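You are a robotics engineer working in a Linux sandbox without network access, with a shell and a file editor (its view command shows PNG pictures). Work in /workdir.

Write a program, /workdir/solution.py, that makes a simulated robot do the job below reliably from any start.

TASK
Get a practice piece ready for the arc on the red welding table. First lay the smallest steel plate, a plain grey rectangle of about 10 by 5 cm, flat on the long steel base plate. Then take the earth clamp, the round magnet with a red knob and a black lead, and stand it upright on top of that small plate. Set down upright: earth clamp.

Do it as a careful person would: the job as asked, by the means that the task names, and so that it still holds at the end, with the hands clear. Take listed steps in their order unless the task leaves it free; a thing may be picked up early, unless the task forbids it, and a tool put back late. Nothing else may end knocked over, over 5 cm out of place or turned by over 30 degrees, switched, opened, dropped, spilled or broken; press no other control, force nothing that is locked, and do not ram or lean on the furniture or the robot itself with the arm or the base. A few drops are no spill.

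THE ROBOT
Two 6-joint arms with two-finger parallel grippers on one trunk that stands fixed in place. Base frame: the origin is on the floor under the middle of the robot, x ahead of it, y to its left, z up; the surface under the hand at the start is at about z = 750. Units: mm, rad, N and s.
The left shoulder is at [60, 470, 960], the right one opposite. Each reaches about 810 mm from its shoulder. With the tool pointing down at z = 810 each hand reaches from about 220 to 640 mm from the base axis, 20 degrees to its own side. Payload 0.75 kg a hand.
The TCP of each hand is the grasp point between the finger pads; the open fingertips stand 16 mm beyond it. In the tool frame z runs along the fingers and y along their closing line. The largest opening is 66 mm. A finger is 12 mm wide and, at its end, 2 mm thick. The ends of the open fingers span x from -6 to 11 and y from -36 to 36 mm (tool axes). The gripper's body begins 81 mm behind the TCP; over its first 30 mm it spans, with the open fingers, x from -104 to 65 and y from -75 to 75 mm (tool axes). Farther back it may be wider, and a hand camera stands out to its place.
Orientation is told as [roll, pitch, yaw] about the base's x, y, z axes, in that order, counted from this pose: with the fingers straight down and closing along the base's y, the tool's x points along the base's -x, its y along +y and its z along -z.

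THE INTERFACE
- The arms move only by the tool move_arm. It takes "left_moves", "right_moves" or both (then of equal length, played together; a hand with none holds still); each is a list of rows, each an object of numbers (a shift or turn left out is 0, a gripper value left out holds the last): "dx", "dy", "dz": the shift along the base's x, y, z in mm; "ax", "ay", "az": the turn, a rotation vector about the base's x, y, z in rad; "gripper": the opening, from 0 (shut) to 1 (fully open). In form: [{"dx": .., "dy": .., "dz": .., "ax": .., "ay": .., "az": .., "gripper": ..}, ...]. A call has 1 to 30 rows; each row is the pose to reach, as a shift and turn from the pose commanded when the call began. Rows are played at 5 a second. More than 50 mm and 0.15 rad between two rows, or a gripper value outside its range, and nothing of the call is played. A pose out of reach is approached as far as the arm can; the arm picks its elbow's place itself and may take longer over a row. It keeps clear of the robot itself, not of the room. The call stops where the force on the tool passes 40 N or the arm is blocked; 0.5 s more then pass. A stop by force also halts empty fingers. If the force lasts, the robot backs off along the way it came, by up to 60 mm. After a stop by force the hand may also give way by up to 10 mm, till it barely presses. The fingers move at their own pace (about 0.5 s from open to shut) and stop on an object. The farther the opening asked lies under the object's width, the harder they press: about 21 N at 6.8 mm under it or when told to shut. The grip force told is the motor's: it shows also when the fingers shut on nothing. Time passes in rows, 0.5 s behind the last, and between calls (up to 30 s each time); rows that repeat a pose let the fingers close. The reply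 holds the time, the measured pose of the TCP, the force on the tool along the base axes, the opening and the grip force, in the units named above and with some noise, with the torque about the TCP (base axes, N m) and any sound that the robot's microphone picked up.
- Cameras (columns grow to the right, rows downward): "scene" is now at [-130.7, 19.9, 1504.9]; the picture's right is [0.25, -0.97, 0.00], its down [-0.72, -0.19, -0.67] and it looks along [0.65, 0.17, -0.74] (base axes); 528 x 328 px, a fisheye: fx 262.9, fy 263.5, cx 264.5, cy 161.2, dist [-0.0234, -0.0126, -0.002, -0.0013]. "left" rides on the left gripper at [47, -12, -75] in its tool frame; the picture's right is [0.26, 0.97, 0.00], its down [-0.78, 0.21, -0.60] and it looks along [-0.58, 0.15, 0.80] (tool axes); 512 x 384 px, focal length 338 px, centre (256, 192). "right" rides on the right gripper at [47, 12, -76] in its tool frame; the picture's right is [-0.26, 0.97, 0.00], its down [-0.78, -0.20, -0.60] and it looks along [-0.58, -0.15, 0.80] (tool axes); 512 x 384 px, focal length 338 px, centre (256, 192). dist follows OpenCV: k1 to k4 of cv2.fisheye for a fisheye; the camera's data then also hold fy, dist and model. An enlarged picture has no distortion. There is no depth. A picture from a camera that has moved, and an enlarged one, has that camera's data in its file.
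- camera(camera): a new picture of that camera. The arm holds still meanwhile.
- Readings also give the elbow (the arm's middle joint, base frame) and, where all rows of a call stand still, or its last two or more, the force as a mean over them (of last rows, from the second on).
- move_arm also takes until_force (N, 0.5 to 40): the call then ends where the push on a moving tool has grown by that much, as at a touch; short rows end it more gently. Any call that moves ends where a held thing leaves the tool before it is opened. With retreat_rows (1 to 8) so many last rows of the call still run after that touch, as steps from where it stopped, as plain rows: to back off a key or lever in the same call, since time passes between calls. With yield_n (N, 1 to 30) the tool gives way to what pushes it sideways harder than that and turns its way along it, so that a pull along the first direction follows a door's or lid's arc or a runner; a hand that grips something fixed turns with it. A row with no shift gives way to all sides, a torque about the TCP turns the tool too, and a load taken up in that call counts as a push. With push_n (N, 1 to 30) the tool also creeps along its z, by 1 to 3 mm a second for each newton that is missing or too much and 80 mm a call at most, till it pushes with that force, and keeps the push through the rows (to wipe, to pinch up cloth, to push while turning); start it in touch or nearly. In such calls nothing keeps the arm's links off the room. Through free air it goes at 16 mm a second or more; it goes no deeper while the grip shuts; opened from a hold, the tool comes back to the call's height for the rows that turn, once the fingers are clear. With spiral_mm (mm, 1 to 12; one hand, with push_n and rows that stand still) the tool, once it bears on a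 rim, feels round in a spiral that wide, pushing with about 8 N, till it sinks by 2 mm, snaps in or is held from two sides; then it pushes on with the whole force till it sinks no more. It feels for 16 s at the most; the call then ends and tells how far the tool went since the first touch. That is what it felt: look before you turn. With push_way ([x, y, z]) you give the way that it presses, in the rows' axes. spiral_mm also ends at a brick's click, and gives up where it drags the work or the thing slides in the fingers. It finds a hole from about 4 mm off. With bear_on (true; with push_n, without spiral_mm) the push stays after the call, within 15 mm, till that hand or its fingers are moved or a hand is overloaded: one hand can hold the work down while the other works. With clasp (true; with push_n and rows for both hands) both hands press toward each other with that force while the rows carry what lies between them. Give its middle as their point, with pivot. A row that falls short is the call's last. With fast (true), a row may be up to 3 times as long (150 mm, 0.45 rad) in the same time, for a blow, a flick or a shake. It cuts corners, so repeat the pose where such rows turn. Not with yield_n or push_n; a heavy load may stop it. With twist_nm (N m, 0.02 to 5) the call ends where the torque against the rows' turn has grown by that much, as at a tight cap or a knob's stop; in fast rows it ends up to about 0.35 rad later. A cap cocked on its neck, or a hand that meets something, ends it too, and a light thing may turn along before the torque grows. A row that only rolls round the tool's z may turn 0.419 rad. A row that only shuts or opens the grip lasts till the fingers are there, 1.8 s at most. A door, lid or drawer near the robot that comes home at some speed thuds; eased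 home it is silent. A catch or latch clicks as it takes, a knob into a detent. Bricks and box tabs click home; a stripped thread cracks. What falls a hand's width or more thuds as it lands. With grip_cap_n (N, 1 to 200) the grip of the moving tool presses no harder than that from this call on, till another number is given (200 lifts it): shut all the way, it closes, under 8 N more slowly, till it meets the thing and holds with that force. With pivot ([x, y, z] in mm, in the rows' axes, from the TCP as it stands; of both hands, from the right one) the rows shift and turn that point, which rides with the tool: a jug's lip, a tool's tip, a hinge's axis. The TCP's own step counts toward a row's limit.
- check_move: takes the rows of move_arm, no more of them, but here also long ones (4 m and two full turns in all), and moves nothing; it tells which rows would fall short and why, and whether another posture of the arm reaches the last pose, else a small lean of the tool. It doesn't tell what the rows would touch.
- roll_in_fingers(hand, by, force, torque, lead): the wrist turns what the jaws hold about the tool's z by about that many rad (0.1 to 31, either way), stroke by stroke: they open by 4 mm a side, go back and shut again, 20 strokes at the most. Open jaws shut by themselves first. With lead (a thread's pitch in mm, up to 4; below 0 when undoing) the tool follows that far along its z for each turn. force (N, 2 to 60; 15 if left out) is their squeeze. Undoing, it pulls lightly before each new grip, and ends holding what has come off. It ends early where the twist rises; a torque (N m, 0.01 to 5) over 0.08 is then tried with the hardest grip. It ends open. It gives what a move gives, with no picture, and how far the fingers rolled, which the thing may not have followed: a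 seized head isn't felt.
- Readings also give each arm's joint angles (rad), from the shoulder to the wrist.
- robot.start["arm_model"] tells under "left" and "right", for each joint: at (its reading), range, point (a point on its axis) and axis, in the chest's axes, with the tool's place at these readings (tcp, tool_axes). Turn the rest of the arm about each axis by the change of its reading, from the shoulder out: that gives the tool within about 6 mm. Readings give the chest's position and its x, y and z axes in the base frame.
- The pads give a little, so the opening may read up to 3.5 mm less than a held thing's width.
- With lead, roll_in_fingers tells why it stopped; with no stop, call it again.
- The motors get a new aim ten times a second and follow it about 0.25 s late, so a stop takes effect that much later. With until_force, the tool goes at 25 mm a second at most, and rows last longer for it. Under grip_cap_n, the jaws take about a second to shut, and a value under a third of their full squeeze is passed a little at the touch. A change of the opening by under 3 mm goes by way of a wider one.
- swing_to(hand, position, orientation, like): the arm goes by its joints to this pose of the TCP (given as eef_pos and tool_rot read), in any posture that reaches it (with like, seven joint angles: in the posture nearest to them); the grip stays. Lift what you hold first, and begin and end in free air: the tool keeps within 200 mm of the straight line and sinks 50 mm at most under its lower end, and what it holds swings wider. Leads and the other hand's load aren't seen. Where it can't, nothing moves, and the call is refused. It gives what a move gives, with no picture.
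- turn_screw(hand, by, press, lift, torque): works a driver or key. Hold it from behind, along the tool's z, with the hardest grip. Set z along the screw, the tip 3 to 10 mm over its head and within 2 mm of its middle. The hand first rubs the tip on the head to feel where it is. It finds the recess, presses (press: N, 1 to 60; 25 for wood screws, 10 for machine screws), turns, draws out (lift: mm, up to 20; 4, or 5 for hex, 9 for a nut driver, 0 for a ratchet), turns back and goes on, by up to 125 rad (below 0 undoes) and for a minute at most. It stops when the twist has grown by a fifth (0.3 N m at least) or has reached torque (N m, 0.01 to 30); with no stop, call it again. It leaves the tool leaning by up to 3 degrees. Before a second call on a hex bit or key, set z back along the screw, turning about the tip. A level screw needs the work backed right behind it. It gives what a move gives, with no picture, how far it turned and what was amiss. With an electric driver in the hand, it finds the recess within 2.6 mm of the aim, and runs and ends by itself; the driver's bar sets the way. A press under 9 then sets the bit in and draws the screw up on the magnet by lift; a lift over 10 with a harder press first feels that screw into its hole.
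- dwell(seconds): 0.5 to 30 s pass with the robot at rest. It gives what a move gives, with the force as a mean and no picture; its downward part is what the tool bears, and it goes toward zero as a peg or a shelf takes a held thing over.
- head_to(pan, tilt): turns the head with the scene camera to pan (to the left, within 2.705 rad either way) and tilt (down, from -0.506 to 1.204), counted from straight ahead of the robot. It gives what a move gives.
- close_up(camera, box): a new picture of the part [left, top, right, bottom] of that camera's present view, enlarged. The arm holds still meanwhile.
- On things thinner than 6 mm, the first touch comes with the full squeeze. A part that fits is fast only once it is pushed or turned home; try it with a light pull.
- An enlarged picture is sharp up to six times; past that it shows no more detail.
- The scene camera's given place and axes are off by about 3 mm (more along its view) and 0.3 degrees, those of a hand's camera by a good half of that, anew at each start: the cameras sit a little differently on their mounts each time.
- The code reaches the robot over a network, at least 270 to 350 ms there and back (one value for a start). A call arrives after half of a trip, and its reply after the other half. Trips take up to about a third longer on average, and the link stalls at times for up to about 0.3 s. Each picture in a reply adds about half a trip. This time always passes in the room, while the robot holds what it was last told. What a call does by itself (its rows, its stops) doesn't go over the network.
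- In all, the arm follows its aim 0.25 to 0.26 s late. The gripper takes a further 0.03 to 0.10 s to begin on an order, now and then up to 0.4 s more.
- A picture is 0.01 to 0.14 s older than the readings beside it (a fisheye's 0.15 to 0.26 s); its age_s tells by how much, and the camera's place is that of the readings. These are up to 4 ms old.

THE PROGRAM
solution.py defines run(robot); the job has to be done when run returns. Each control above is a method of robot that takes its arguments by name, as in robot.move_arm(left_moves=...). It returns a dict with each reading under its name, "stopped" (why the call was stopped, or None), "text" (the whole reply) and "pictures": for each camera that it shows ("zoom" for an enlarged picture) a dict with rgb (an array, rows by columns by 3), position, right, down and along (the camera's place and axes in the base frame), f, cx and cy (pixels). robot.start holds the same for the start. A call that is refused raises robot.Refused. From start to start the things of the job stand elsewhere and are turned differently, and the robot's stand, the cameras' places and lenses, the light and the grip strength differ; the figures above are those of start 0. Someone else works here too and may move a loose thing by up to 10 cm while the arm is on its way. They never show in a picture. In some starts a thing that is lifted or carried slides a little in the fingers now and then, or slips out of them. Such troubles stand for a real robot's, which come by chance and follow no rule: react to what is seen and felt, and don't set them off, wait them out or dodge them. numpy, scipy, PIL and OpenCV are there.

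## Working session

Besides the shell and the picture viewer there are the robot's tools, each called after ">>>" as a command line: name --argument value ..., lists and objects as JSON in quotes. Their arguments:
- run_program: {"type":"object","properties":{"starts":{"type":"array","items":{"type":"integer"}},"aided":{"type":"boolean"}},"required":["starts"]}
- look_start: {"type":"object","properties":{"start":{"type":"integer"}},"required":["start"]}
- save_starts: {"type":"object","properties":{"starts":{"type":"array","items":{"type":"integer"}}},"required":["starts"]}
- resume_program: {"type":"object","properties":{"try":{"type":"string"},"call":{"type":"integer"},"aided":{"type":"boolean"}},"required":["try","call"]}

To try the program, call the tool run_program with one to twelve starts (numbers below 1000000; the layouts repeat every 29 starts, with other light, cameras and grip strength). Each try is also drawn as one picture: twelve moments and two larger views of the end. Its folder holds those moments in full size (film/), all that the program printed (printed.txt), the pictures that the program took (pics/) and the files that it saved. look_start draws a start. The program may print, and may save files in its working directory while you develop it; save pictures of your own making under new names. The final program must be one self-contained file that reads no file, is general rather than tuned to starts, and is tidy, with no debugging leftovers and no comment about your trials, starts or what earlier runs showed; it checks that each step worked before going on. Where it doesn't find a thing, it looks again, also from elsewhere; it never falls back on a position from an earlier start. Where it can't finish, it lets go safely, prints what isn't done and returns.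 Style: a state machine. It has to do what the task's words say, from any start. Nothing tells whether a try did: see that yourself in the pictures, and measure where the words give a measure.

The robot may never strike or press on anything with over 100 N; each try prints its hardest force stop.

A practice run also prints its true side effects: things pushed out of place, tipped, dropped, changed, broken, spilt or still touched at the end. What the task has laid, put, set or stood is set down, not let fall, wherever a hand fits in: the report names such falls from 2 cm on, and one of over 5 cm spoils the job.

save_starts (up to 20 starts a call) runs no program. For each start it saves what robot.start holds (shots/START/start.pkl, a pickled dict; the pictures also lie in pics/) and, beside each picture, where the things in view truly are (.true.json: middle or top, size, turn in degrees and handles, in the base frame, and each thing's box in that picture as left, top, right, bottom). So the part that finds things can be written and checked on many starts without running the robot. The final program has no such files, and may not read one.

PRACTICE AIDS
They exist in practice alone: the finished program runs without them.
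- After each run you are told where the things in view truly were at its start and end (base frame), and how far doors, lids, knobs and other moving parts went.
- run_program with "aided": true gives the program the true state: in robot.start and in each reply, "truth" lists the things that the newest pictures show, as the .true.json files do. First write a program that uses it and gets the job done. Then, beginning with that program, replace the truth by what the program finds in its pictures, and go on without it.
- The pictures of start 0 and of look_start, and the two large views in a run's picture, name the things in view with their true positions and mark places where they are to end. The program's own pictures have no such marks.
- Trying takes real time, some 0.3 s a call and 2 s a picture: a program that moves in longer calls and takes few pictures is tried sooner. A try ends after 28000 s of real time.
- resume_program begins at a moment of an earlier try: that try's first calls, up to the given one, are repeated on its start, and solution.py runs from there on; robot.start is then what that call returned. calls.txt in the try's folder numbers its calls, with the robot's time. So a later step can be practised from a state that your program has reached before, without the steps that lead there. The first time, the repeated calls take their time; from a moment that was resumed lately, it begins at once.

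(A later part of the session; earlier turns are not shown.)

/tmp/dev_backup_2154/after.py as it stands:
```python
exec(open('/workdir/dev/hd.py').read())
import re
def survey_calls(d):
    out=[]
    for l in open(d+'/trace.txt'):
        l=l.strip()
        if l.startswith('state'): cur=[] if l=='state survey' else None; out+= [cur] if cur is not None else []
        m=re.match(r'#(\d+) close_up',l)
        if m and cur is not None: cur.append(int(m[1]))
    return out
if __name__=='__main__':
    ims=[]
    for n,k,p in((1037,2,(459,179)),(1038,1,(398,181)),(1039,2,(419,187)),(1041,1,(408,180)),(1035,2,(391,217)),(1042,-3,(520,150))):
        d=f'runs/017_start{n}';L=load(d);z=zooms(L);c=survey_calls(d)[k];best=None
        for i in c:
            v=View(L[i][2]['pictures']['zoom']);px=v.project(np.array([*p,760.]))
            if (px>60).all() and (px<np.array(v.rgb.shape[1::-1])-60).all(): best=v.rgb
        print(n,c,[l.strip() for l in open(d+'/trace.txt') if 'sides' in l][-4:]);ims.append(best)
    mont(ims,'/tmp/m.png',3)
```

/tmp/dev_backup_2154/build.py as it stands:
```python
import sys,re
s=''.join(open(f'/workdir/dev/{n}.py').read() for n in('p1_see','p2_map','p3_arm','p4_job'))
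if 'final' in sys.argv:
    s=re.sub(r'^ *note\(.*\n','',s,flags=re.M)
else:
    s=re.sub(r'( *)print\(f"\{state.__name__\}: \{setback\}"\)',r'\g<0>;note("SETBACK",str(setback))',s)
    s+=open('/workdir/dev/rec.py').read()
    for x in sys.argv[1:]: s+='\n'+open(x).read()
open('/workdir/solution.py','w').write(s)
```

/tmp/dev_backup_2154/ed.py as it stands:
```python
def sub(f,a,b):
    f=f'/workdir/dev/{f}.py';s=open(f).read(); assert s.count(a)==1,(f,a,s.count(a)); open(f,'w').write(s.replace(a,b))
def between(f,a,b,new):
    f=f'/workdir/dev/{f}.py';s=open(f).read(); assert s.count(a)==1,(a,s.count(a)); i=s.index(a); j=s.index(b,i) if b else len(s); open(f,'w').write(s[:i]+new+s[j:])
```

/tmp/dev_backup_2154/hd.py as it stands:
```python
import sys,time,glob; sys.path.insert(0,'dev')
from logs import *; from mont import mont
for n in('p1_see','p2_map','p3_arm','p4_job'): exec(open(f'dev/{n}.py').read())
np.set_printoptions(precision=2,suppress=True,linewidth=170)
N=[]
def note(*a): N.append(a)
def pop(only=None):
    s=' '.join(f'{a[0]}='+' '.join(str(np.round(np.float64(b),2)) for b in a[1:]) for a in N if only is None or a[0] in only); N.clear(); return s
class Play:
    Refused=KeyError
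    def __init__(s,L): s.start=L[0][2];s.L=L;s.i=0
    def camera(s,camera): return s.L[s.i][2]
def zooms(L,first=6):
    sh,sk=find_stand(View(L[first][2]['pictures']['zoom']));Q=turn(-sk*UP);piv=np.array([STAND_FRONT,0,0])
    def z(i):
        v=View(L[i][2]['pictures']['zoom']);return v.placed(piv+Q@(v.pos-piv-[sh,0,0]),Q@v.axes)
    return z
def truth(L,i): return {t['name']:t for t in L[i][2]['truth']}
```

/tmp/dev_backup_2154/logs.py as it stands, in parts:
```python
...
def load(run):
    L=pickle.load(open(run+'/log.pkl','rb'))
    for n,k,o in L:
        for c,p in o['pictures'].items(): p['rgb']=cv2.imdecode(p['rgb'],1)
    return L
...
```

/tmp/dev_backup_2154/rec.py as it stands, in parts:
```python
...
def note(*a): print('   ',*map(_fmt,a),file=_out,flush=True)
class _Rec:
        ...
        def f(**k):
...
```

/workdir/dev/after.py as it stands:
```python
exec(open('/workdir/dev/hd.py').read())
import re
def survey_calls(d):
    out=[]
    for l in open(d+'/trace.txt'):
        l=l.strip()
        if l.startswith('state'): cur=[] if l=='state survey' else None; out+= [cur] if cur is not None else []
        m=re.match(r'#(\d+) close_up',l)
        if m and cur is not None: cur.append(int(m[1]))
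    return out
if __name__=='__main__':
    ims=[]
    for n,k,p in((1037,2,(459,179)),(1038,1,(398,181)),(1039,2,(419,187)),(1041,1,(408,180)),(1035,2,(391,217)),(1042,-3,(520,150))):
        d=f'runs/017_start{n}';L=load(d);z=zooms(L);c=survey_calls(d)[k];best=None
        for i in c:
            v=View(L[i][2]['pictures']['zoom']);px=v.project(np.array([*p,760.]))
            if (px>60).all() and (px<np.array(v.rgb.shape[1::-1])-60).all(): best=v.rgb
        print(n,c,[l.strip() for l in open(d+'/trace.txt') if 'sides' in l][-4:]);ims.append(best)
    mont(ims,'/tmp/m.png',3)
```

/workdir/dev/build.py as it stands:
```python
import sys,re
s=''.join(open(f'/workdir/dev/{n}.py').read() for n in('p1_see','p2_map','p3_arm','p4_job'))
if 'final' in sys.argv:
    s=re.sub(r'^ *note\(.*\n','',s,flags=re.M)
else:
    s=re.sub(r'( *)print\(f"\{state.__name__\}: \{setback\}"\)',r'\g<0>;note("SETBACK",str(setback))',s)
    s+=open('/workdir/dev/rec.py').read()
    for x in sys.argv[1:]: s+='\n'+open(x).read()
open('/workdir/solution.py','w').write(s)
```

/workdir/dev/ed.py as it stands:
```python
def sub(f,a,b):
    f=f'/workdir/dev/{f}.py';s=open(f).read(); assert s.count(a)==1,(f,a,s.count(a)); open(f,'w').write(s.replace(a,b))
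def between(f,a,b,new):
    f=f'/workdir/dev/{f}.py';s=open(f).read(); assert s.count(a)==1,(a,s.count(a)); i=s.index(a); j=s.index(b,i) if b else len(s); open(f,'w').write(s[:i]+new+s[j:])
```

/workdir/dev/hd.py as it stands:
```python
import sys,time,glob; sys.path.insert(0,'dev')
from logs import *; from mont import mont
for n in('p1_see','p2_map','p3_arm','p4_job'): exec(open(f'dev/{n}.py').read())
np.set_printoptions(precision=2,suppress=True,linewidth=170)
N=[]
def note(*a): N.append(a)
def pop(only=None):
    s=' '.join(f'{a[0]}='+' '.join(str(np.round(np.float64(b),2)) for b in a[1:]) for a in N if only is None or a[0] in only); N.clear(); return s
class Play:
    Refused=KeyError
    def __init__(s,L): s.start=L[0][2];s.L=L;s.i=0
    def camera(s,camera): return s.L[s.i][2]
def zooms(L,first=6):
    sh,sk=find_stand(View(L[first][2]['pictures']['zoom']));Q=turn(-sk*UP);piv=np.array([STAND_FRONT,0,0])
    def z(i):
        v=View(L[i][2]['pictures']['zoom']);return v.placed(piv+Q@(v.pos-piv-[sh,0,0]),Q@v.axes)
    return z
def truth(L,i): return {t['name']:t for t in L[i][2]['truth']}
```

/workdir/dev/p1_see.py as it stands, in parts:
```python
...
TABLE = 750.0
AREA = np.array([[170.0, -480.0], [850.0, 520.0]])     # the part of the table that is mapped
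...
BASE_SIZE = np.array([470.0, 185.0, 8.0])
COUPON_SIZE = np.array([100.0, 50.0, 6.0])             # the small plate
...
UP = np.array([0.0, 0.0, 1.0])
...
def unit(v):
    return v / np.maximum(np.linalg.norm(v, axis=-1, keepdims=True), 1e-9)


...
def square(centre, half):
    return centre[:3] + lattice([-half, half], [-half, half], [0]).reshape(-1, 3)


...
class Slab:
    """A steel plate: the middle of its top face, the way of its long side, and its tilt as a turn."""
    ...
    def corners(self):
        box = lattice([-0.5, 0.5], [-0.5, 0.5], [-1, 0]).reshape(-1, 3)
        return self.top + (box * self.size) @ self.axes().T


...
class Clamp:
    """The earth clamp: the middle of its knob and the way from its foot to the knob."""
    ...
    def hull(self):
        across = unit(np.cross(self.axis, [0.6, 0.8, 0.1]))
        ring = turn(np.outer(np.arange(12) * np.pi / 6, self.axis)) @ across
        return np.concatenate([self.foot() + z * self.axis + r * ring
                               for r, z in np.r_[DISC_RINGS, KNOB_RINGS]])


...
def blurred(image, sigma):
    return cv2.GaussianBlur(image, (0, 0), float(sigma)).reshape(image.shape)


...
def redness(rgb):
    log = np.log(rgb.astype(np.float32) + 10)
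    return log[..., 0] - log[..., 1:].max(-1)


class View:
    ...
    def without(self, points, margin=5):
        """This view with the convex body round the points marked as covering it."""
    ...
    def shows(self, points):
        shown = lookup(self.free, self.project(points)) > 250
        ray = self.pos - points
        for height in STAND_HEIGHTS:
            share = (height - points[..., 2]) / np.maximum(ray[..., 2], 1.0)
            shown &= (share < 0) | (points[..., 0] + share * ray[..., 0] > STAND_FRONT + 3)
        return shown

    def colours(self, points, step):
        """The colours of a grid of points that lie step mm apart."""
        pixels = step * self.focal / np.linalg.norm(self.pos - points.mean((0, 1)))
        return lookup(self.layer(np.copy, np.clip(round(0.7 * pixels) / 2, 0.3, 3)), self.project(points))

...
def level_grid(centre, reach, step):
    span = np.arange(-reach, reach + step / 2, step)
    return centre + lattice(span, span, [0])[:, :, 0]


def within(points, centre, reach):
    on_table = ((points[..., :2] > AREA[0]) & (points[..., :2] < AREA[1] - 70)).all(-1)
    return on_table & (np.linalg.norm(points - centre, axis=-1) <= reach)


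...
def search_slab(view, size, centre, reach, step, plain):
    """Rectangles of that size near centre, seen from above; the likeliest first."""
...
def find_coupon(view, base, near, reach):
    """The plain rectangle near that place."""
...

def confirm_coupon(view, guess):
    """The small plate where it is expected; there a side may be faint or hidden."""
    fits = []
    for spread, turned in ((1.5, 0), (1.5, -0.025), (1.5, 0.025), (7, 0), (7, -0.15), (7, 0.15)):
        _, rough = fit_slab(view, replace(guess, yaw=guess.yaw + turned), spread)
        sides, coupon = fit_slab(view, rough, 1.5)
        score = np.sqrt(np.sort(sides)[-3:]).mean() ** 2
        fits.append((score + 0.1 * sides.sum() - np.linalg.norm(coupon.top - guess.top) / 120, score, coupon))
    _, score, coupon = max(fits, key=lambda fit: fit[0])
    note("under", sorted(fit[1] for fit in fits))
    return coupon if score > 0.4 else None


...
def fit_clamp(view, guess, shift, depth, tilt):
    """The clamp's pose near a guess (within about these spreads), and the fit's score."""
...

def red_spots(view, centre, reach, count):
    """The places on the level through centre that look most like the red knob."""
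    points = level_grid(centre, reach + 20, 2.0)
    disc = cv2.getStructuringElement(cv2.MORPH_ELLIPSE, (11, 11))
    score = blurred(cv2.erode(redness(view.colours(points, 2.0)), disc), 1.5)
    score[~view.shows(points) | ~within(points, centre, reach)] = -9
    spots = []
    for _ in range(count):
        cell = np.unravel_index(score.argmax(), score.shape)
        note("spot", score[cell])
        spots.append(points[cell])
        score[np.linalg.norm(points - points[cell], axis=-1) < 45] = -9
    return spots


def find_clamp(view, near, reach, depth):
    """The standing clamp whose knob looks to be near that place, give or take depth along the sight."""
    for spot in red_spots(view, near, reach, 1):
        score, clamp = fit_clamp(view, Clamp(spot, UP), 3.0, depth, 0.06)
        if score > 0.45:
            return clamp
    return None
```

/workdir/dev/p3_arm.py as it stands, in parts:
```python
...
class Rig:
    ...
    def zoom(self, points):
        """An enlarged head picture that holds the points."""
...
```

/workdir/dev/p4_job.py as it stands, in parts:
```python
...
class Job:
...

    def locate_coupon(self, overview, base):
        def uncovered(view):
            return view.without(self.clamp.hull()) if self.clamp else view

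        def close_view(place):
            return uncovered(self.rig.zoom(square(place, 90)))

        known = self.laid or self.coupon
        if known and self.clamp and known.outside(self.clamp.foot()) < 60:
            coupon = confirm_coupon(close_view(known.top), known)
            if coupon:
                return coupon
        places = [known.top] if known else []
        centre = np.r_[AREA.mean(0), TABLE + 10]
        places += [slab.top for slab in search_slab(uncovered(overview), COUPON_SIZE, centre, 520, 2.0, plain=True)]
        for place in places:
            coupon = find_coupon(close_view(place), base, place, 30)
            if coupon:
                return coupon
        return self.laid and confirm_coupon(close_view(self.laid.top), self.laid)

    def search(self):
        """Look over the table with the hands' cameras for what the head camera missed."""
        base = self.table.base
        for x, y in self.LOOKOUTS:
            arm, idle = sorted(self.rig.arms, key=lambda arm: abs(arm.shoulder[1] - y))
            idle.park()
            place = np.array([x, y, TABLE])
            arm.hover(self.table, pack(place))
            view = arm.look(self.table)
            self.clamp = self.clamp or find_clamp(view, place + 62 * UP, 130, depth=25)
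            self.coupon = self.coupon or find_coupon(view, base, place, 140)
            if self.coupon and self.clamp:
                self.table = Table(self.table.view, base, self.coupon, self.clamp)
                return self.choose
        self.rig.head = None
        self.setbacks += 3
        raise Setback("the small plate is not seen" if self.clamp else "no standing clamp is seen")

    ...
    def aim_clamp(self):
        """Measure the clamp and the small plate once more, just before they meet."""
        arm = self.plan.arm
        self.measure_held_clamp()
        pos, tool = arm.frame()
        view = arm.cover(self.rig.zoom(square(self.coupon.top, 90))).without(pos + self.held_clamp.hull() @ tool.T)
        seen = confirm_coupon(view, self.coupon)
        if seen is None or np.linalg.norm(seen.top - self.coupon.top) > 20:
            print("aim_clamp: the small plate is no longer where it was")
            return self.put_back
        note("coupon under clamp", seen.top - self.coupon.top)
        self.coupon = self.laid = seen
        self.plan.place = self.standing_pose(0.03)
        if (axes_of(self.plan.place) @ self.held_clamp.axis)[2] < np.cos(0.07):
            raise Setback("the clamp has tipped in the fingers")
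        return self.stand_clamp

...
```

```bash
cd /workdir; cat > /tmp/e.py <<'E'
exec(open('/workdir/dev/ed.py').read())
between('p1_see','def red_spots',None,'''def red_spots(view, centre, reach, count):
    """The places on the level through centre that stand out most as small red things."""
    points = level_grid(centre, reach + 40, 2.0)
    red = redness(view.colours(points, 2.0))
    score = blurred(red, 4) - 0.6 * blurred(red, 12)
    score[~view.shows(points) | ~within(points, centre, reach)] = -9
    spots = []
    for _ in range(count):
        spots.append(points.reshape(-1, 3)[score.argmax()])
        score[np.linalg.norm(points - spots[-1], axis=-1) < 45] = -9
    return spots


def find_clamp(view, near, reach, depth):
    """The standing clamp whose knob looks to be near that place, give or take depth along the sight."""
    points = level_grid(near, reach + 20, 2.0)
    disc = cv2.getStructuringElement(cv2.MORPH_ELLIPSE, (11, 11))
    red = blurred(cv2.erode(redness(view.colours(points, 2.0)), disc), 1.5)
    red[~view.shows(points) | ~within(points, near, reach)] = -9
    score, clamp = fit_clamp(view, Clamp(points.reshape(-1, 3)[red.argmax()], UP), 3.0, depth, 0.06)
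    note("clamp score", score)
    return clamp if score > 0.45 else None
''')
sub('p4_job','''            self.clamp = self.clamp or find_clamp(view, place + 62 * UP, 130, depth=25)
''','''            spot, = red_spots(view, place + 62 * UP, 130, 1)
            self.clamp = self.clamp or find_clamp(view, spot, 25, depth=25)
''')
E
python3 /tmp/e.py
cat > dev/margins.py <<'E'
import sys,glob,re,numpy as np,collections
M=collections.defaultdict(list)
for r in sys.argv[1:]:
  for d in glob.glob(f'/workdir/runs/{r}_start*'):
    T=[re.sub(' +',' ',l.strip()) for l in open(d+'/trace.txt')];n=d.split('/')[-1].replace('start','');st=None;ns=0
    v=lambda l:np.array(re.findall(r'\[(.*?)\]',l)[0].split(),float)
    for i,l in enumerate(T):
        if l.startswith('state'): st=l[6:];ns+=st=='survey';first=True
        if st=='survey' and l.startswith('sides') and first: first=False;M['base min' if ns==1 else 'base top3'].append((v(l).min() if ns==1 else np.sort(v(l))[-3:].min(),n))
        if l.startswith('found') and T[i-1].startswith('sides'): M[f'coupon{min(ns,2)} min'].append((v(T[i-1]).min(),n));M[f'coupon{min(ns,2)} mean'].append((v(T[i-1]).mean(),n))
        if l.startswith('clamp parts') and st in('survey','reach_clamp'): M['clamp '+st].append((np.average(v(l),0,[2,.7,1,1]),n))
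        if l.startswith('under'): M['confirm '+st].append((v(l).max(),n))
        if l.startswith('held'): M['held'].append((float(l.split()[1]),n))
        if l.startswith('reg'): M['reg '+st].append((float(re.sub(r'\[.*?\]','',l).split()[1]),n))
        if l.startswith('seen coupon'): M['-coupon shift'].append((-np.linalg.norm(v(l)),n))
        if l.startswith('seen clamp'): M['-clamp shift'].append((-np.linalg.norm(v(l)),n))
        if l.startswith('touch'): M['touch '+st].append((float(l.split()[1]),n));M['-touch '+st].append((-float(l.split()[1]),n))
        m=re.search(r' w ([\d.]+)',l)
        if m and st in('carry_clamp','lift_clamp','stand_clamp') and float(m[1])>20: M['w clamp'].append((float(m[1]),n));M['-w clamp'].append((-float(m[1]),n))
for k,x in sorted(M.items()):
    x.sort();o=[];[o.append((round(float(a),2),b)) for a,b in x if b not in [q[1] for q in o]]
    print(f'{k:22}',len(x),'med',round(x[len(x)//2][0],2),*[f'{a}@{b}' for a,b in o[:5]])
E
python3 dev/margins.py 010 016 020
```

```text
-clamp shift           72 med -1.31 -11.46@016_1033 -7.69@020_1043 -7.2@010_1005 -6.46@010_102 -6.31@010_1004
-coupon shift          72 med -0.61 -13.34@010_1005 -1.72@010_1002 -1.69@020_1008 -1.63@020_1031 -1.57@016_1031
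-touch grip_coupon     36 med 1.44 -2.23@016_1030 -2.22@010_1004 -1.53@020_1031 -1.45@016_1026 -1.44@016_1031
-touch lay_coupon      34 med -0.12 -3.25@010_1008 -1.51@020_1042 -1.49@016_1029 -0.95@010_1006 -0.72@010_1004
-touch put_back        1 med 2.27 2.27@010_1005
-touch stand_clamp     34 med -0.25 -3.62@010_1009 -3.42@010_1003 -3.25@016_1030 -3.07@016_1027 -2.2@016_1023
-w clamp               641 med -29.2 -31.1@010_1010 -31.0@010_1002 -30.8@010_1009 -30.8@016_1030 -29.9@020_1002
base min               34 med 0.56 0.44@010_1002 0.45@020_1002 0.47@020_1043 0.54@010_1011 0.55@010_1005
base top3              79 med 0.67 0.56@010_1002 0.56@016_1029 0.56@020_1043 0.57@020_1002 0.6@010_1010
clamp reach_clamp      72 med 0.63 0.52@020_1047 0.53@020_1048 0.53@020_1042 0.54@010_1001 0.55@010_1008
clamp survey           114 med 0.66 0.17@010_1001 0.62@016_1030 0.62@016_1034 0.62@010_1003 0.63@010_1010
confirm aim_clamp      36 med 0.6 0.43@010_1002 0.5@010_1005 0.54@010_1011 0.55@020_1048 0.56@010_102
confirm reach_coupon   79 med 0.68 0.38@010_1005 0.52@020_1008 0.54@010_1008 0.55@020_1002 0.55@020_1043
confirm survey         35 med 0.65 0.4@010_1002 0.5@016_1030 0.56@020_1002 0.57@010_102 0.58@010_1005
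coupon1 mean           34 med 0.77 0.72@016_1033 0.72@016_1032 0.72@010_1002 0.72@020_1002 0.74@010_1004
coupon1 min            34 med 0.69 0.59@010_1002 0.59@016_1033 0.59@020_1002 0.59@020_1043 0.6@010_1004
coupon2 mean           44 med 0.66 0.6@010_102 0.61@020_1043 0.61@010_1011 0.61@020_1002 0.62@020_1048
coupon2 min            44 med 0.43 0.29@010_1008 0.29@020_1008 0.32@010_1011 0.32@010_102 0.33@016_1024
held                   72 med 0.57 0.45@010_1001 0.45@010_1005 0.51@010_1008 0.52@020_1047 0.53@010_1009
reg aim_clamp          36 med 0.53 0.26@016_1030 0.32@016_1027 0.38@010_1007 0.42@020_1047 0.44@010_1002
reg carry_clamp        36 med 0.53 0.25@016_1027 0.26@016_1030 0.33@010_1007 0.4@016_1024 0.41@010_1008
reg carry_coupon       35 med 0.35 0.0@010_1002 0.0@016_1031 0.0@020_1002 0.0@020_1031 0.05@016_1026
reg reach_clamp        72 med 0.64 0.41@020_1031 0.45@016_1031 0.45@020_1002 0.48@010_1002 0.49@020_1008
reg reach_coupon       113 med 0.66 0.41@016_1026 0.42@020_1002 0.44@020_1043 0.45@020_1031 0.45@020_1047
touch grip_coupon      36 med -1.13 -4.85@010_1010 -3.44@020_1043 -3.43@020_1023 -3.4@016_1032 -3.02@020_1002
touch lay_coupon       34 med 0.12 -3.7@016_1032 -1.57@010_1003 -1.56@010_1009 -1.45@016_1028 -1.28@016_1027
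touch put_back         1 med -2.27 -2.27@010_1005
touch stand_clamp      34 med 0.25 -3.21@010_1002 -2.97@020_1002 -1.96@010_102 -1.74@020_1042 -1.53@016_1032
w clamp                641 med 29.2 27.1@016_1025 28.0@020_1001 28.2@016_1030 28.3@010_1004 28.3@020_1008
```

```bash
cd /workdir; cat > /tmp/e.py <<'E'
exec(open('/workdir/dev/ed.py').read())
sub('p1_see','def confirm_coupon(','''def off_rim(view, base):
    """The view without the base plate's own edges."""
    rims = np.array([replace(base, size=base.size + [grow, grow, 0]).corners() for grow in (-5, 5)])
    rims = rims.reshape(2, 2, 2, 2, 3)
    for side in (*rims.swapaxes(0, 1), *rims.swapaxes(0, 2)):
        view = view.without(side.reshape(-1, 3), 1)
    return view


def confirm_coupon(''')
between('p4_job','    def locate_coupon','    def search(self)','''    def locate_coupon(self, overview, base):
        def uncovered(view):
            return view.without(self.clamp.hull()) if self.clamp else view

        if self.laid:
            view = uncovered(self.rig.zoom(square(self.laid.top, 90)))
            coupon = confirm_coupon(off_rim(view, base), self.laid) or find_coupon(view, base, self.laid.top, 30)
            if coupon:
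                return coupon
        centre = np.r_[AREA.mean(0), TABLE + 10]
        for guess in search_slab(uncovered(overview), COUPON_SIZE, centre, 520, 2.0, plain=True):
            coupon = find_coupon(uncovered(self.rig.zoom(square(guess.top, 90))), base, guess.top, 30)
            if coupon:
                return coupon
        return None

''')
sub('p4_job','        seen = confirm_coupon(view, self.coupon)\n','        seen = confirm_coupon(off_rim(view, self.table.base), self.coupon)\n')
E
python3 /tmp/e.py
cat > dev/t_rim.py <<'E'
exec(open('/workdir/dev/after.py').read().split("if __name__")[0])
def parse(l):
    g=[np.array(a.split(),float) for a in re.findall(r'\[(.*?)\]',l)];y=[np.radians(float(a)) for a in re.findall(r'\] ([-\d.]+)\)',l)]
    return Slab(g[0],y[0],BASE_SIZE),Slab(g[1],y[1],COUPON_SIZE),Clamp(g[2],unit(g[3]))
for d in ['runs/017_start1042','runs/010_start1002','runs/009_start102']+sorted(glob.glob('runs/020*')):
    L=load(d);z=zooms(L);C=survey_calls(d);F=[parse(l) for l in open(d+'/trace.txt') if 'found' in l and 'None' not in l]
    k=[i for i,f in enumerate(F) if f[1].top[2]>763][0];base,laid,cl=F[k];o=[]
    for v in (z(C[k][-1]).without(cl.hull()),z(C[k+1][-1]).without(F[k+1][2].hull()),z(C[0][1])):
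        for w in (v,off_rim(v,base)):
            N.clear();c=confirm_coupon(w,laid);o.append(f"{max([n for n in N if n[0]=='under'][0][1]):.2f} "+(str(np.round(c.top-laid.top)[:2]) if c else '-'))
    print(d[5:],' | '.join(o))
E
python3 dev/t_rim.py
```

```text
017_start1042 0.72 [-0.  0.] | 0.72 [-0.  0.] | 0.50 [ 4. 13.] | 0.47 [ 3. 13.] | 0.29 - | 0.14 -
010_start1002 0.69 [-0.  0.] | 0.69 [-0.  0.] | 0.54 [ 1. -1.] | 0.54 [ 1. -1.] | 0.27 - | 0.19 -
009_start102 0.70 [-0.  0.] | 0.70 [-0.  0.] | 0.60 [ 4. 13.] | 0.58 [ 4. 13.] | 0.45 [-28.  17.] | 0.13 -
020_start1001 0.74 [ 0. -0.] | 0.74 [ 0. -0.] | 0.67 [1. 0.] | 0.67 [1. 0.] | 0.46 [-17.  28.] | 0.12 -
020_start1002 0.66 [0. 0.] | 0.66 [0. 0.] | 0.56 [1. 1.] | 0.56 [1. 1.] | 0.27 - | 0.12 -
020_start1008 0.75 [0. 0.] | 0.75 [0. 0.] | 0.70 [ 1. -1.] | 0.70 [ 1. -1.] | 0.25 - | 0.13 -
020_start1023 0.76 [0. 0.] | 0.76 [0. 0.] | 0.71 [-0. -0.] | 0.71 [-0. -0.] | 0.26 - | 0.09 -
020_start1025 0.74 [-0. -0.] | 0.74 [-0. -0.] | 0.67 [ 0. -0.] | 0.67 [ 0. -0.] | 0.29 - | 0.13 -
020_start1031 0.70 [-0. -0.] | 0.70 [-0. -0.] | 0.61 [0. 0.] | 0.61 [0. 0.] | 0.29 - | 0.14 -
020_start1042 0.75 [-0. -0.] | 0.75 [-0. -0.] | 0.70 [ 1. -0.] | 0.70 [ 1. -0.] | 0.27 - | 0.08 -
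020_start1043 0.68 [-0.  0.] | 0.68 [-0.  0.] | 0.66 [ 1. -0.] | 0.66 [ 1. -0.] | 0.27 - | 0.12 -
020_start1047 0.71 [ 0. -0.] | 0.62 [-1. -0.] | 0.60 [-3. 12.] | 0.71 [18. 12.] | 0.26 - | 0.26 -
020_start1048 0.70 [-0.  0.] | 0.70 [-0.  0.] | 0.62 [2. 4.] | 0.62 [2. 4.] | 0.27 - | 0.10 -
```

```bash
cd /workdir; python3 dev/build.py
```

```text
(no output)
```

>>> run_program --starts '[1051,1052,1053,1054,1055,1056,1057,1058,1059,1060,1061,1062]'

```text
start 1051: the program ran to its end; ended at 145 s after 87 calls; force stops 0; side effects: none; picture: runs/022_start1051/film.png
truly, at the start (base frame, mm): steel coupon middle [293.0, 121.0, 753.0], turned -178.0 degrees; steel base plate middle [467.0, 9.0, 754.0], turned -90.0 degrees; magnetic earth clamp middle [259.0, 9.0, 808.0], turned -90.0 degrees; sanding block middle [251.0, 0.0, 765.0], turned -90.0 degrees; gas nozzle middle [423.0, 321.0, 762.0], turned -40.0 degrees; thin test plate middle [502.0, -98.0, 769.0], turned -95.0 degrees; thick test plate middle [498.0, -103.0, 762.0], turned -87.0 degrees; welded test plate middle [518.0, -105.0, 774.0], turned -52.0 degrees; torch trigger middle [596.0, 351.0, 766.0], slid to -0.0 (shut 0.0, open 5.0); welding torch middle [576.0, 340.0, 765.0], turned -40.0 degrees
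truly, at the end (base frame, mm): steel coupon middle [440.0, 84.0, 761.0], turned -180.0 degrees; steel base plate middle [467.0, 9.0, 754.0], turned -90.0 degrees; magnetic earth clamp middle [452.0, 91.0, 792.0], turned -69.0 degrees; gas nozzle middle [423.0, 321.0, 762.0], turned -40.0 degrees; welding torch middle [576.0, 340.0, 765.0], turned -40.0 degrees; tacked steel tee middle [650.0, -450.0, 778.0], turned -90.0 degrees
truly, parts that move: torch trigger slides from 0 (shut) to 5 (open) mm: -0 at the start, -0 to -0 on the way, -0 at the end
Done.

start 1052: the program ran to its end; ended at 143 s after 87 calls; force stops 0; side effects: none; picture: runs/022_start1052/film.png
truly, at the start (base frame, mm): steel coupon middle [297.0, 177.0, 753.0], turned 8.0 degrees; steel base plate middle [517.0, -41.0, 754.0], turned -90.0 degrees; magnetic earth clamp middle [309.0, -41.0, 808.0], turned -90.0 degrees; sanding block middle [301.0, -50.0, 765.0], turned -90.0 degrees; thin test plate middle [552.0, -148.0, 769.0], turned -95.0 degrees; thick test plate middle [548.0, -153.0, 762.0], turned -87.0 degrees; welded test plate middle [568.0, -155.0, 774.0], turned -52.0 degrees; gas nozzle middle [473.0, 271.0, 762.0], turned -40.0 degrees; torch trigger middle [646.0, 301.0, 766.0], slid to -0.0 (shut 0.0, open 5.0); welding torch middle [626.0, 290.0, 765.0], turned -40.0 degrees
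truly, at the end (base frame, mm): steel coupon middle [489.0, 136.0, 761.0], turned 0.0 degrees; steel base plate middle [517.0, -41.0, 754.0], turned -90.0 degrees; magnetic earth clamp middle [502.0, 140.0, 792.0], turned -69.0 degrees; gas nozzle middle [473.0, 271.0, 762.0], turned -40.0 degrees; torch trigger middle [646.0, 301.0, 766.0], slid to -0.0 (shut 0.0, open 5.0); welding torch middle [626.0, 290.0, 765.0], turned -40.0 degrees; tacked steel tee middle [700.0, -500.0, 778.0], turned -90.0 degrees
truly, parts that move: torch trigger slides from 0 (shut) to 5 (open) mm: -0 at the start, -0 to -0 on the way, -0 at the end
Done.

start 1053: the program ran to its end; ended at 145 s after 87 calls; force stops 0; side effects: none; picture: runs/022_start1053/film.png
truly, at the start (base frame, mm): steel coupon middle [360.0, 94.0, 753.0], turned 58.0 degrees; steel base plate middle [517.0, -41.0, 754.0], turned -90.0 degrees; magnetic earth clamp middle [309.0, -41.0, 808.0], turned -90.0 degrees; sanding block middle [301.0, -50.0, 765.0], turned -90.0 degrees; gas nozzle middle [473.0, 271.0, 762.0], turned -40.0 degrees; thin test plate middle [552.0, -148.0, 769.0], turned -95.0 degrees; thick test plate middle [548.0, -153.0, 762.0], turned -87.0 degrees; welded test plate middle [568.0, -155.0, 774.0], turned -52.0 degrees; torch trigger middle [646.0, 301.0, 766.0], slid to -0.0 (shut 0.0, open 5.0); welding torch middle [626.0, 290.0, 765.0], turned -40.0 degrees
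truly, at the end (base frame, mm): steel coupon middle [492.0, 139.0, 761.0], turned 1.0 degrees; steel base plate middle [517.0, -41.0, 754.0], turned -90.0 degrees; magnetic earth clamp middle [504.0, 148.0, 792.0], turned -69.0 degrees; gas nozzle middle [473.0, 271.0, 762.0], turned -40.0 degrees; torch trigger middle [646.0, 301.0, 766.0], slid to -0.0 (shut 0.0, open 5.0); welding torch middle [626.0, 290.0, 765.0], turned -40.0 degrees
truly, parts that move: torch trigger slides from 0 (shut) to 5 (open) mm: -0 at the start, -0 to -0 on the way, -0 at the end
Done.

start 1054: the program ran to its end; ended at 193 s after 118 calls; force stops 0; side effects: none; picture: runs/022_start1054/film.png
truly, at the start (base frame, mm): steel coupon middle [296.0, 169.0, 753.0], turned 174.0 degrees; steel base plate middle [517.0, -41.0, 754.0], turned -90.0 degrees; magnetic earth clamp middle [309.0, -41.0, 808.0], turned -90.0 degrees; gas nozzle middle [473.0, 271.0, 762.0], turned -40.0 degrees; sanding block middle [301.0, -50.0, 765.0], turned -90.0 degrees; thin test plate middle [552.0, -148.0, 769.0], turned -95.0 degrees; thick test plate middle [548.0, -153.0, 762.0], turned -87.0 degrees; welded test plate middle [568.0, -155.0, 774.0], turned -52.0 degrees; torch trigger middle [646.0, 301.0, 766.0], slid to -0.0 (shut 0.0, open 5.0); welding torch middle [626.0, 290.0, 765.0], turned -40.0 degrees
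truly, at the end (base frame, mm): steel coupon middle [495.0, 154.0, 761.0], turned -164.0 degrees; steel base plate middle [517.0, -41.0, 754.0], turned -90.0 degrees; magnetic earth clamp middle [506.0, 156.0, 792.0], turned -76.0 degrees; gas nozzle middle [473.0, 271.0, 762.0], turned -40.0 degrees; torch trigger middle [646.0, 301.0, 766.0], slid to -0.0 (shut 0.0, open 5.0); welding torch middle [626.0, 290.0, 765.0], turned -40.0 degrees; tacked steel tee middle [700.0, -500.0, 778.0], turned -90.0 degrees
truly, parts that move: torch trigger slides from 0 (shut) to 5 (open) mm: -0 at the start, -0 to -0 on the way, -0 at the end
carry_coupon: the left arm stopped in row 6 (left hand): the held thing left the tool; the commanded pose is now the measured one
Done.

start 1055: the program ran to its end; ended at 150 s after 91 calls; force stops 0; side effects: none; picture: runs/022_start1055/film.png
truly, at the start (base frame, mm): steel coupon middle [243.0, 280.0, 753.0], turned 60.0 degrees; steel base plate middle [467.0, 9.0, 754.0], turned -90.0 degrees; magnetic earth clamp middle [259.0, 9.0, 808.0], turned -90.0 degrees; gas nozzle middle [423.0, 321.0, 762.0], turned -40.0 degrees; sanding block middle [251.0, 0.0, 765.0], turned -90.0 degrees; thin test plate middle [502.0, -98.0, 769.0], turned -95.0 degrees; torch trigger middle [596.0, 351.0, 766.0], slid to -0.0 (shut 0.0, open 5.0); thick test plate middle [498.0, -103.0, 762.0], turned -87.0 degrees; welded test plate middle [518.0, -105.0, 774.0], turned -52.0 degrees; welding torch middle [576.0, 340.0, 765.0], turned -40.0 degrees
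truly, at the end (base frame, mm): steel coupon middle [444.0, 93.0, 761.0], turned 0.0 degrees; steel base plate middle [467.0, 9.0, 754.0], turned -90.0 degrees; magnetic earth clamp middle [457.0, 99.0, 792.0], turned -70.0 degrees; gas nozzle middle [423.0, 321.0, 762.0], turned -40.0 degrees; welding torch middle [576.0, 340.0, 765.0], turned -40.0 degrees; tacked steel tee middle [650.0, -450.0, 778.0], turned -90.0 degrees
truly, parts that move: torch trigger slides from 0 (shut) to 5 (open) mm: -0 at the start, -0 to -0 on the way, -0 at the end
Done.

start 1056: the program ran to its end; ended at 144 s after 86 calls; force stops 0; side effects: none; picture: runs/022_start1056/film.png
truly, at the start (base frame, mm): steel coupon middle [307.0, 216.0, 753.0], turned -97.0 degrees; steel base plate middle [517.0, -41.0, 754.0], turned -90.0 degrees; magnetic earth clamp middle [309.0, -41.0, 808.0], turned -90.0 degrees; sanding block middle [301.0, -50.0, 765.0], turned -90.0 degrees; gas nozzle middle [473.0, 271.0, 762.0], turned -40.0 degrees; thin test plate middle [552.0, -148.0, 769.0], turned -95.0 degrees; thick test plate middle [548.0, -153.0, 762.0], turned -87.0 degrees; welded test plate middle [568.0, -155.0, 774.0], turned -52.0 degrees
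truly, at the end (base frame, mm): steel coupon middle [490.0, 137.0, 761.0], turned 0.0 degrees; steel base plate middle [517.0, -41.0, 754.0], turned -90.0 degrees; magnetic earth clamp middle [502.0, 142.0, 792.0], turned -69.0 degrees; gas nozzle middle [473.0, 271.0, 762.0], turned -40.0 degrees; torch trigger middle [646.0, 301.0, 766.0], slid to -0.0 (shut 0.0, open 5.0); welding torch middle [626.0, 290.0, 765.0], turned -40.0 degrees; tacked steel tee middle [700.0, -500.0, 778.0], turned -90.0 degrees
truly, parts that move: torch trigger slides from 0 (shut) to 5 (open) mm: -0 at the start, -0 to -0 on the way, -0 at the end
Done.

start 1057: the program ran to its end; ended at 141 s after 87 calls; force stops 0; side effects: none; picture: runs/022_start1057/film.png
truly, at the start (base frame, mm): steel coupon middle [270.0, 213.0, 753.0], turned 107.0 degrees; steel base plate middle [517.0, 59.0, 754.0], turned -90.0 degrees; magnetic earth clamp middle [309.0, 59.0, 808.0], turned -90.0 degrees; gas nozzle middle [473.0, 371.0, 762.0], turned -40.0 degrees; sanding block middle [301.0, 50.0, 765.0], turned -90.0 degrees; torch trigger middle [646.0, 401.0, 766.0], slid to -0.0 (shut 0.0, open 5.0); welding torch middle [626.0, 390.0, 765.0], turned -40.0 degrees; thin test plate middle [552.0, -48.0, 769.0], turned -95.0 degrees; thick test plate middle [548.0, -53.0, 762.0], turned -87.0 degrees; welded test plate middle [568.0, -55.0, 774.0], turned -52.0 degrees
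truly, at the end (base frame, mm): steel coupon middle [493.0, 135.0, 761.0], turned 180.0 degrees; steel base plate middle [517.0, 59.0, 754.0], turned -90.0 degrees; magnetic earth clamp middle [506.0, 140.0, 792.0], turned -68.0 degrees; gas nozzle middle [473.0, 371.0, 762.0], turned -40.0 degrees; welding torch middle [626.0, 390.0, 765.0], turned -40.0 degrees; tacked steel tee middle [700.0, -400.0, 778.0], turned -90.0 degrees
truly, parts that move: torch trigger slides from 0 (shut) to 5 (open) mm: -0 at the start, -0 to -0 on the way, -0 at the end
Done.

start 1058: the program ran to its end; ended at 147 s after 91 calls; force stops 0; side effects: none; picture: runs/022_start1058/film.png
truly, at the start (base frame, mm): steel coupon middle [271.0, 241.0, 753.0], turned -13.0 degrees; steel base plate middle [467.0, -41.0, 754.0], turned -90.0 degrees; magnetic earth clamp middle [259.0, -41.0, 808.0], turned -90.0 degrees; gas nozzle middle [423.0, 271.0, 762.0], turned -40.0 degrees; sanding block middle [251.0, -50.0, 765.0], turned -90.0 degrees; torch trigger middle [596.0, 301.0, 766.0], slid to -0.0 (shut 0.0, open 5.0); welding torch middle [576.0, 290.0, 765.0], turned -40.0 degrees; thin test plate middle [502.0, -148.0, 769.0], turned -95.0 degrees; thick test plate middle [498.0, -153.0, 762.0], turned -87.0 degrees; welded test plate middle [518.0, -155.0, 774.0], turned -52.0 degrees
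truly, at the end (base frame, mm): steel coupon middle [434.0, 137.0, 761.0], turned 0.0 degrees; steel base plate middle [467.0, -41.0, 754.0], turned -90.0 degrees; magnetic earth clamp middle [447.0, 142.0, 792.0], turned -70.0 degrees; gas nozzle middle [423.0, 271.0, 762.0], turned -40.0 degrees; welding torch middle [576.0, 290.0, 765.0], turned -40.0 degrees; torch trigger middle [596.0, 301.0, 766.0], slid to -0.0 (shut 0.0, open 5.0); tacked steel tee middle [650.0, -500.0, 778.0], turned -90.0 degrees; thick test plate middle [498.0, -153.0, 762.0], turned -87.0 degrees; welded test plate middle [518.0, -155.0, 774.0], turned -52.0 degrees; thin test plate middle [502.0, -148.0, 769.0], turned -95.0 degrees
truly, parts that move: torch trigger slides from 0 (shut) to 5 (open) mm: -0 at the start, -0 to -0 on the way, -0 at the end
Done.

start 1059: the program ran to its end; ended at 157 s after 92 calls; force stops 0; side effects: none; picture: runs/022_start1059/film.png
truly, at the start (base frame, mm): steel coupon middle [365.0, 163.0, 753.0], turned 76.0 degrees; steel base plate middle [567.0, 9.0, 754.0], turned -90.0 degrees; magnetic earth clamp middle [359.0, 9.0, 808.0], turned -90.0 degrees; sanding block middle [351.0, 0.0, 765.0], turned -90.0 degrees; thin test plate middle [602.0, -98.0, 769.0], turned -95.0 degrees; thick test plate middle [598.0, -103.0, 762.0], turned -87.0 degrees; welded test plate middle [618.0, -105.0, 774.0], turned -52.0 degrees; gas nozzle middle [523.0, 321.0, 762.0], turned -40.0 degrees
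truly, at the end (base frame, mm): steel coupon middle [538.0, 186.0, 761.0], turned 180.0 degrees; steel base plate middle [567.0, 9.0, 754.0], turned -90.0 degrees; magnetic earth clamp middle [550.0, 191.0, 792.0], turned -68.0 degrees; gas nozzle middle [523.0, 321.0, 762.0], turned -40.0 degrees
truly, parts that move: torch trigger slides from 0 (shut) to 5 (open) mm: -0 at the start, -0 to -0 on the way, -0 at the end
Done.

start 1060: the program ran to its end; ended at 177 s after 108 calls; force stops 0; side effects: none; picture: runs/022_start1060/film.png
truly, at the start (base frame, mm): steel coupon middle [298.0, 113.0, 753.0], turned 76.0 degrees; steel base plate middle [567.0, -141.0, 754.0], turned -90.0 degrees; magnetic earth clamp middle [359.0, -141.0, 808.0], turned -90.0 degrees; gas nozzle middle [523.0, 171.0, 762.0], turned -40.0 degrees; thin test plate middle [602.0, -248.0, 769.0], turned -95.0 degrees; thick test plate middle [598.0, -253.0, 762.0], turned -87.0 degrees; welded test plate middle [618.0, -255.0, 774.0], turned -52.0 degrees; sanding block middle [351.0, -150.0, 765.0], turned -90.0 degrees; torch trigger middle [696.0, 201.0, 766.0], slid to -0.0 (shut 0.0, open 5.0); welding torch middle [676.0, 190.0, 765.0], turned -40.0 degrees; tacked steel tee middle [750.0, -600.0, 778.0], turned -90.0 degrees
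truly, at the end (base frame, mm): steel coupon middle [539.0, -58.0, 761.0], turned 0.0 degrees; steel base plate middle [567.0, -141.0, 754.0], turned -90.0 degrees; magnetic earth clamp middle [549.0, -54.0, 793.0], turned -65.0 degrees; sanding block middle [351.0, -151.0, 765.0], turned -90.0 degrees; thick test plate middle [598.0, -253.0, 762.0], turned -87.0 degrees; thin test plate middle [602.0, -248.0, 769.0], turned -95.0 degrees; gas nozzle middle [523.0, 171.0, 762.0], turned -40.0 degrees; welded test plate middle [618.0, -255.0, 774.0], turned -52.0 degrees
truly, parts that move: torch trigger slides from 0 (shut) to 5 (open) mm: -0 at the start, -0 to -0 on the way, -0 at the end
carry_clamp: what was held has slipped
Done.

start 1061: the program ran to its end; ended at 151 s after 90 calls; force stops 0; side effects: none; picture: runs/022_start1061/film.png
truly, at the start (base frame, mm): steel coupon middle [239.0, 254.0, 753.0], turned 44.0 degrees; steel base plate middle [517.0, 9.0, 754.0], turned -90.0 degrees; magnetic earth clamp middle [309.0, 9.0, 808.0], turned -90.0 degrees; sanding block middle [301.0, 0.0, 765.0], turned -90.0 degrees; gas nozzle middle [473.0, 321.0, 762.0], turned -40.0 degrees; thin test plate middle [552.0, -98.0, 769.0], turned -95.0 degrees; thick test plate middle [548.0, -103.0, 762.0], turned -87.0 degrees; welded test plate middle [568.0, -105.0, 774.0], turned -52.0 degrees; torch trigger middle [646.0, 351.0, 766.0], slid to -0.0 (shut 0.0, open 5.0); welding torch middle [626.0, 340.0, 765.0], turned -40.0 degrees
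truly, at the end (base frame, mm): steel coupon middle [488.0, 187.0, 761.0], turned -1.0 degrees; steel base plate middle [517.0, 9.0, 754.0], turned -90.0 degrees; magnetic earth clamp middle [501.0, 193.0, 792.0], turned -68.0 degrees; gas nozzle middle [473.0, 321.0, 762.0], turned -40.0 degrees; torch trigger middle [646.0, 351.0, 766.0], slid to -0.0 (shut 0.0, open 5.0); welding torch middle [626.0, 340.0, 765.0], turned -40.0 degrees; tacked steel tee middle [700.0, -450.0, 778.0], turned -90.0 degrees
truly, parts that move: torch trigger slides from 0 (shut) to 5 (open) mm: -0 at the start, -0 to -0 on the way, -0 at the end
Done.

start 1062: the program ran to its end; ended at 138 s after 86 calls; force stops 0; side effects: none; picture: runs/022_start1062/film.png
truly, at the start (base frame, mm): steel coupon middle [249.0, 314.0, 753.0], turned 106.0 degrees; steel base plate middle [467.0, 59.0, 754.0], turned -90.0 degrees; magnetic earth clamp middle [259.0, 59.0, 808.0], turned -90.0 degrees; sanding block middle [251.0, 50.0, 765.0], turned -90.0 degrees; gas nozzle middle [423.0, 371.0, 762.0], turned -40.0 degrees; thin test plate middle [502.0, -48.0, 769.0], turned -95.0 degrees; thick test plate middle [498.0, -53.0, 762.0], turned -87.0 degrees; welded test plate middle [518.0, -55.0, 774.0], turned -52.0 degrees; torch trigger middle [596.0, 401.0, 766.0], slid to -0.0 (shut 0.0, open 5.0); welding torch middle [576.0, 390.0, 765.0], turned -40.0 degrees
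truly, at the end (base frame, mm): steel coupon middle [439.0, 136.0, 761.0], turned -180.0 degrees; steel base plate middle [467.0, 59.0, 754.0], turned -90.0 degrees; magnetic earth clamp middle [452.0, 142.0, 792.0], turned -68.0 degrees; gas nozzle middle [423.0, 371.0, 762.0], turned -40.0 degrees; welding torch middle [576.0, 390.0, 765.0], turned -40.0 degrees; tacked steel tee middle [650.0, -400.0, 778.0], turned -90.0 degrees
truly, parts that move: torch trigger slides from 0 (shut) to 5 (open) mm: -0 at the start, -0 to -0 on the way, -0 at the end
Done.
```

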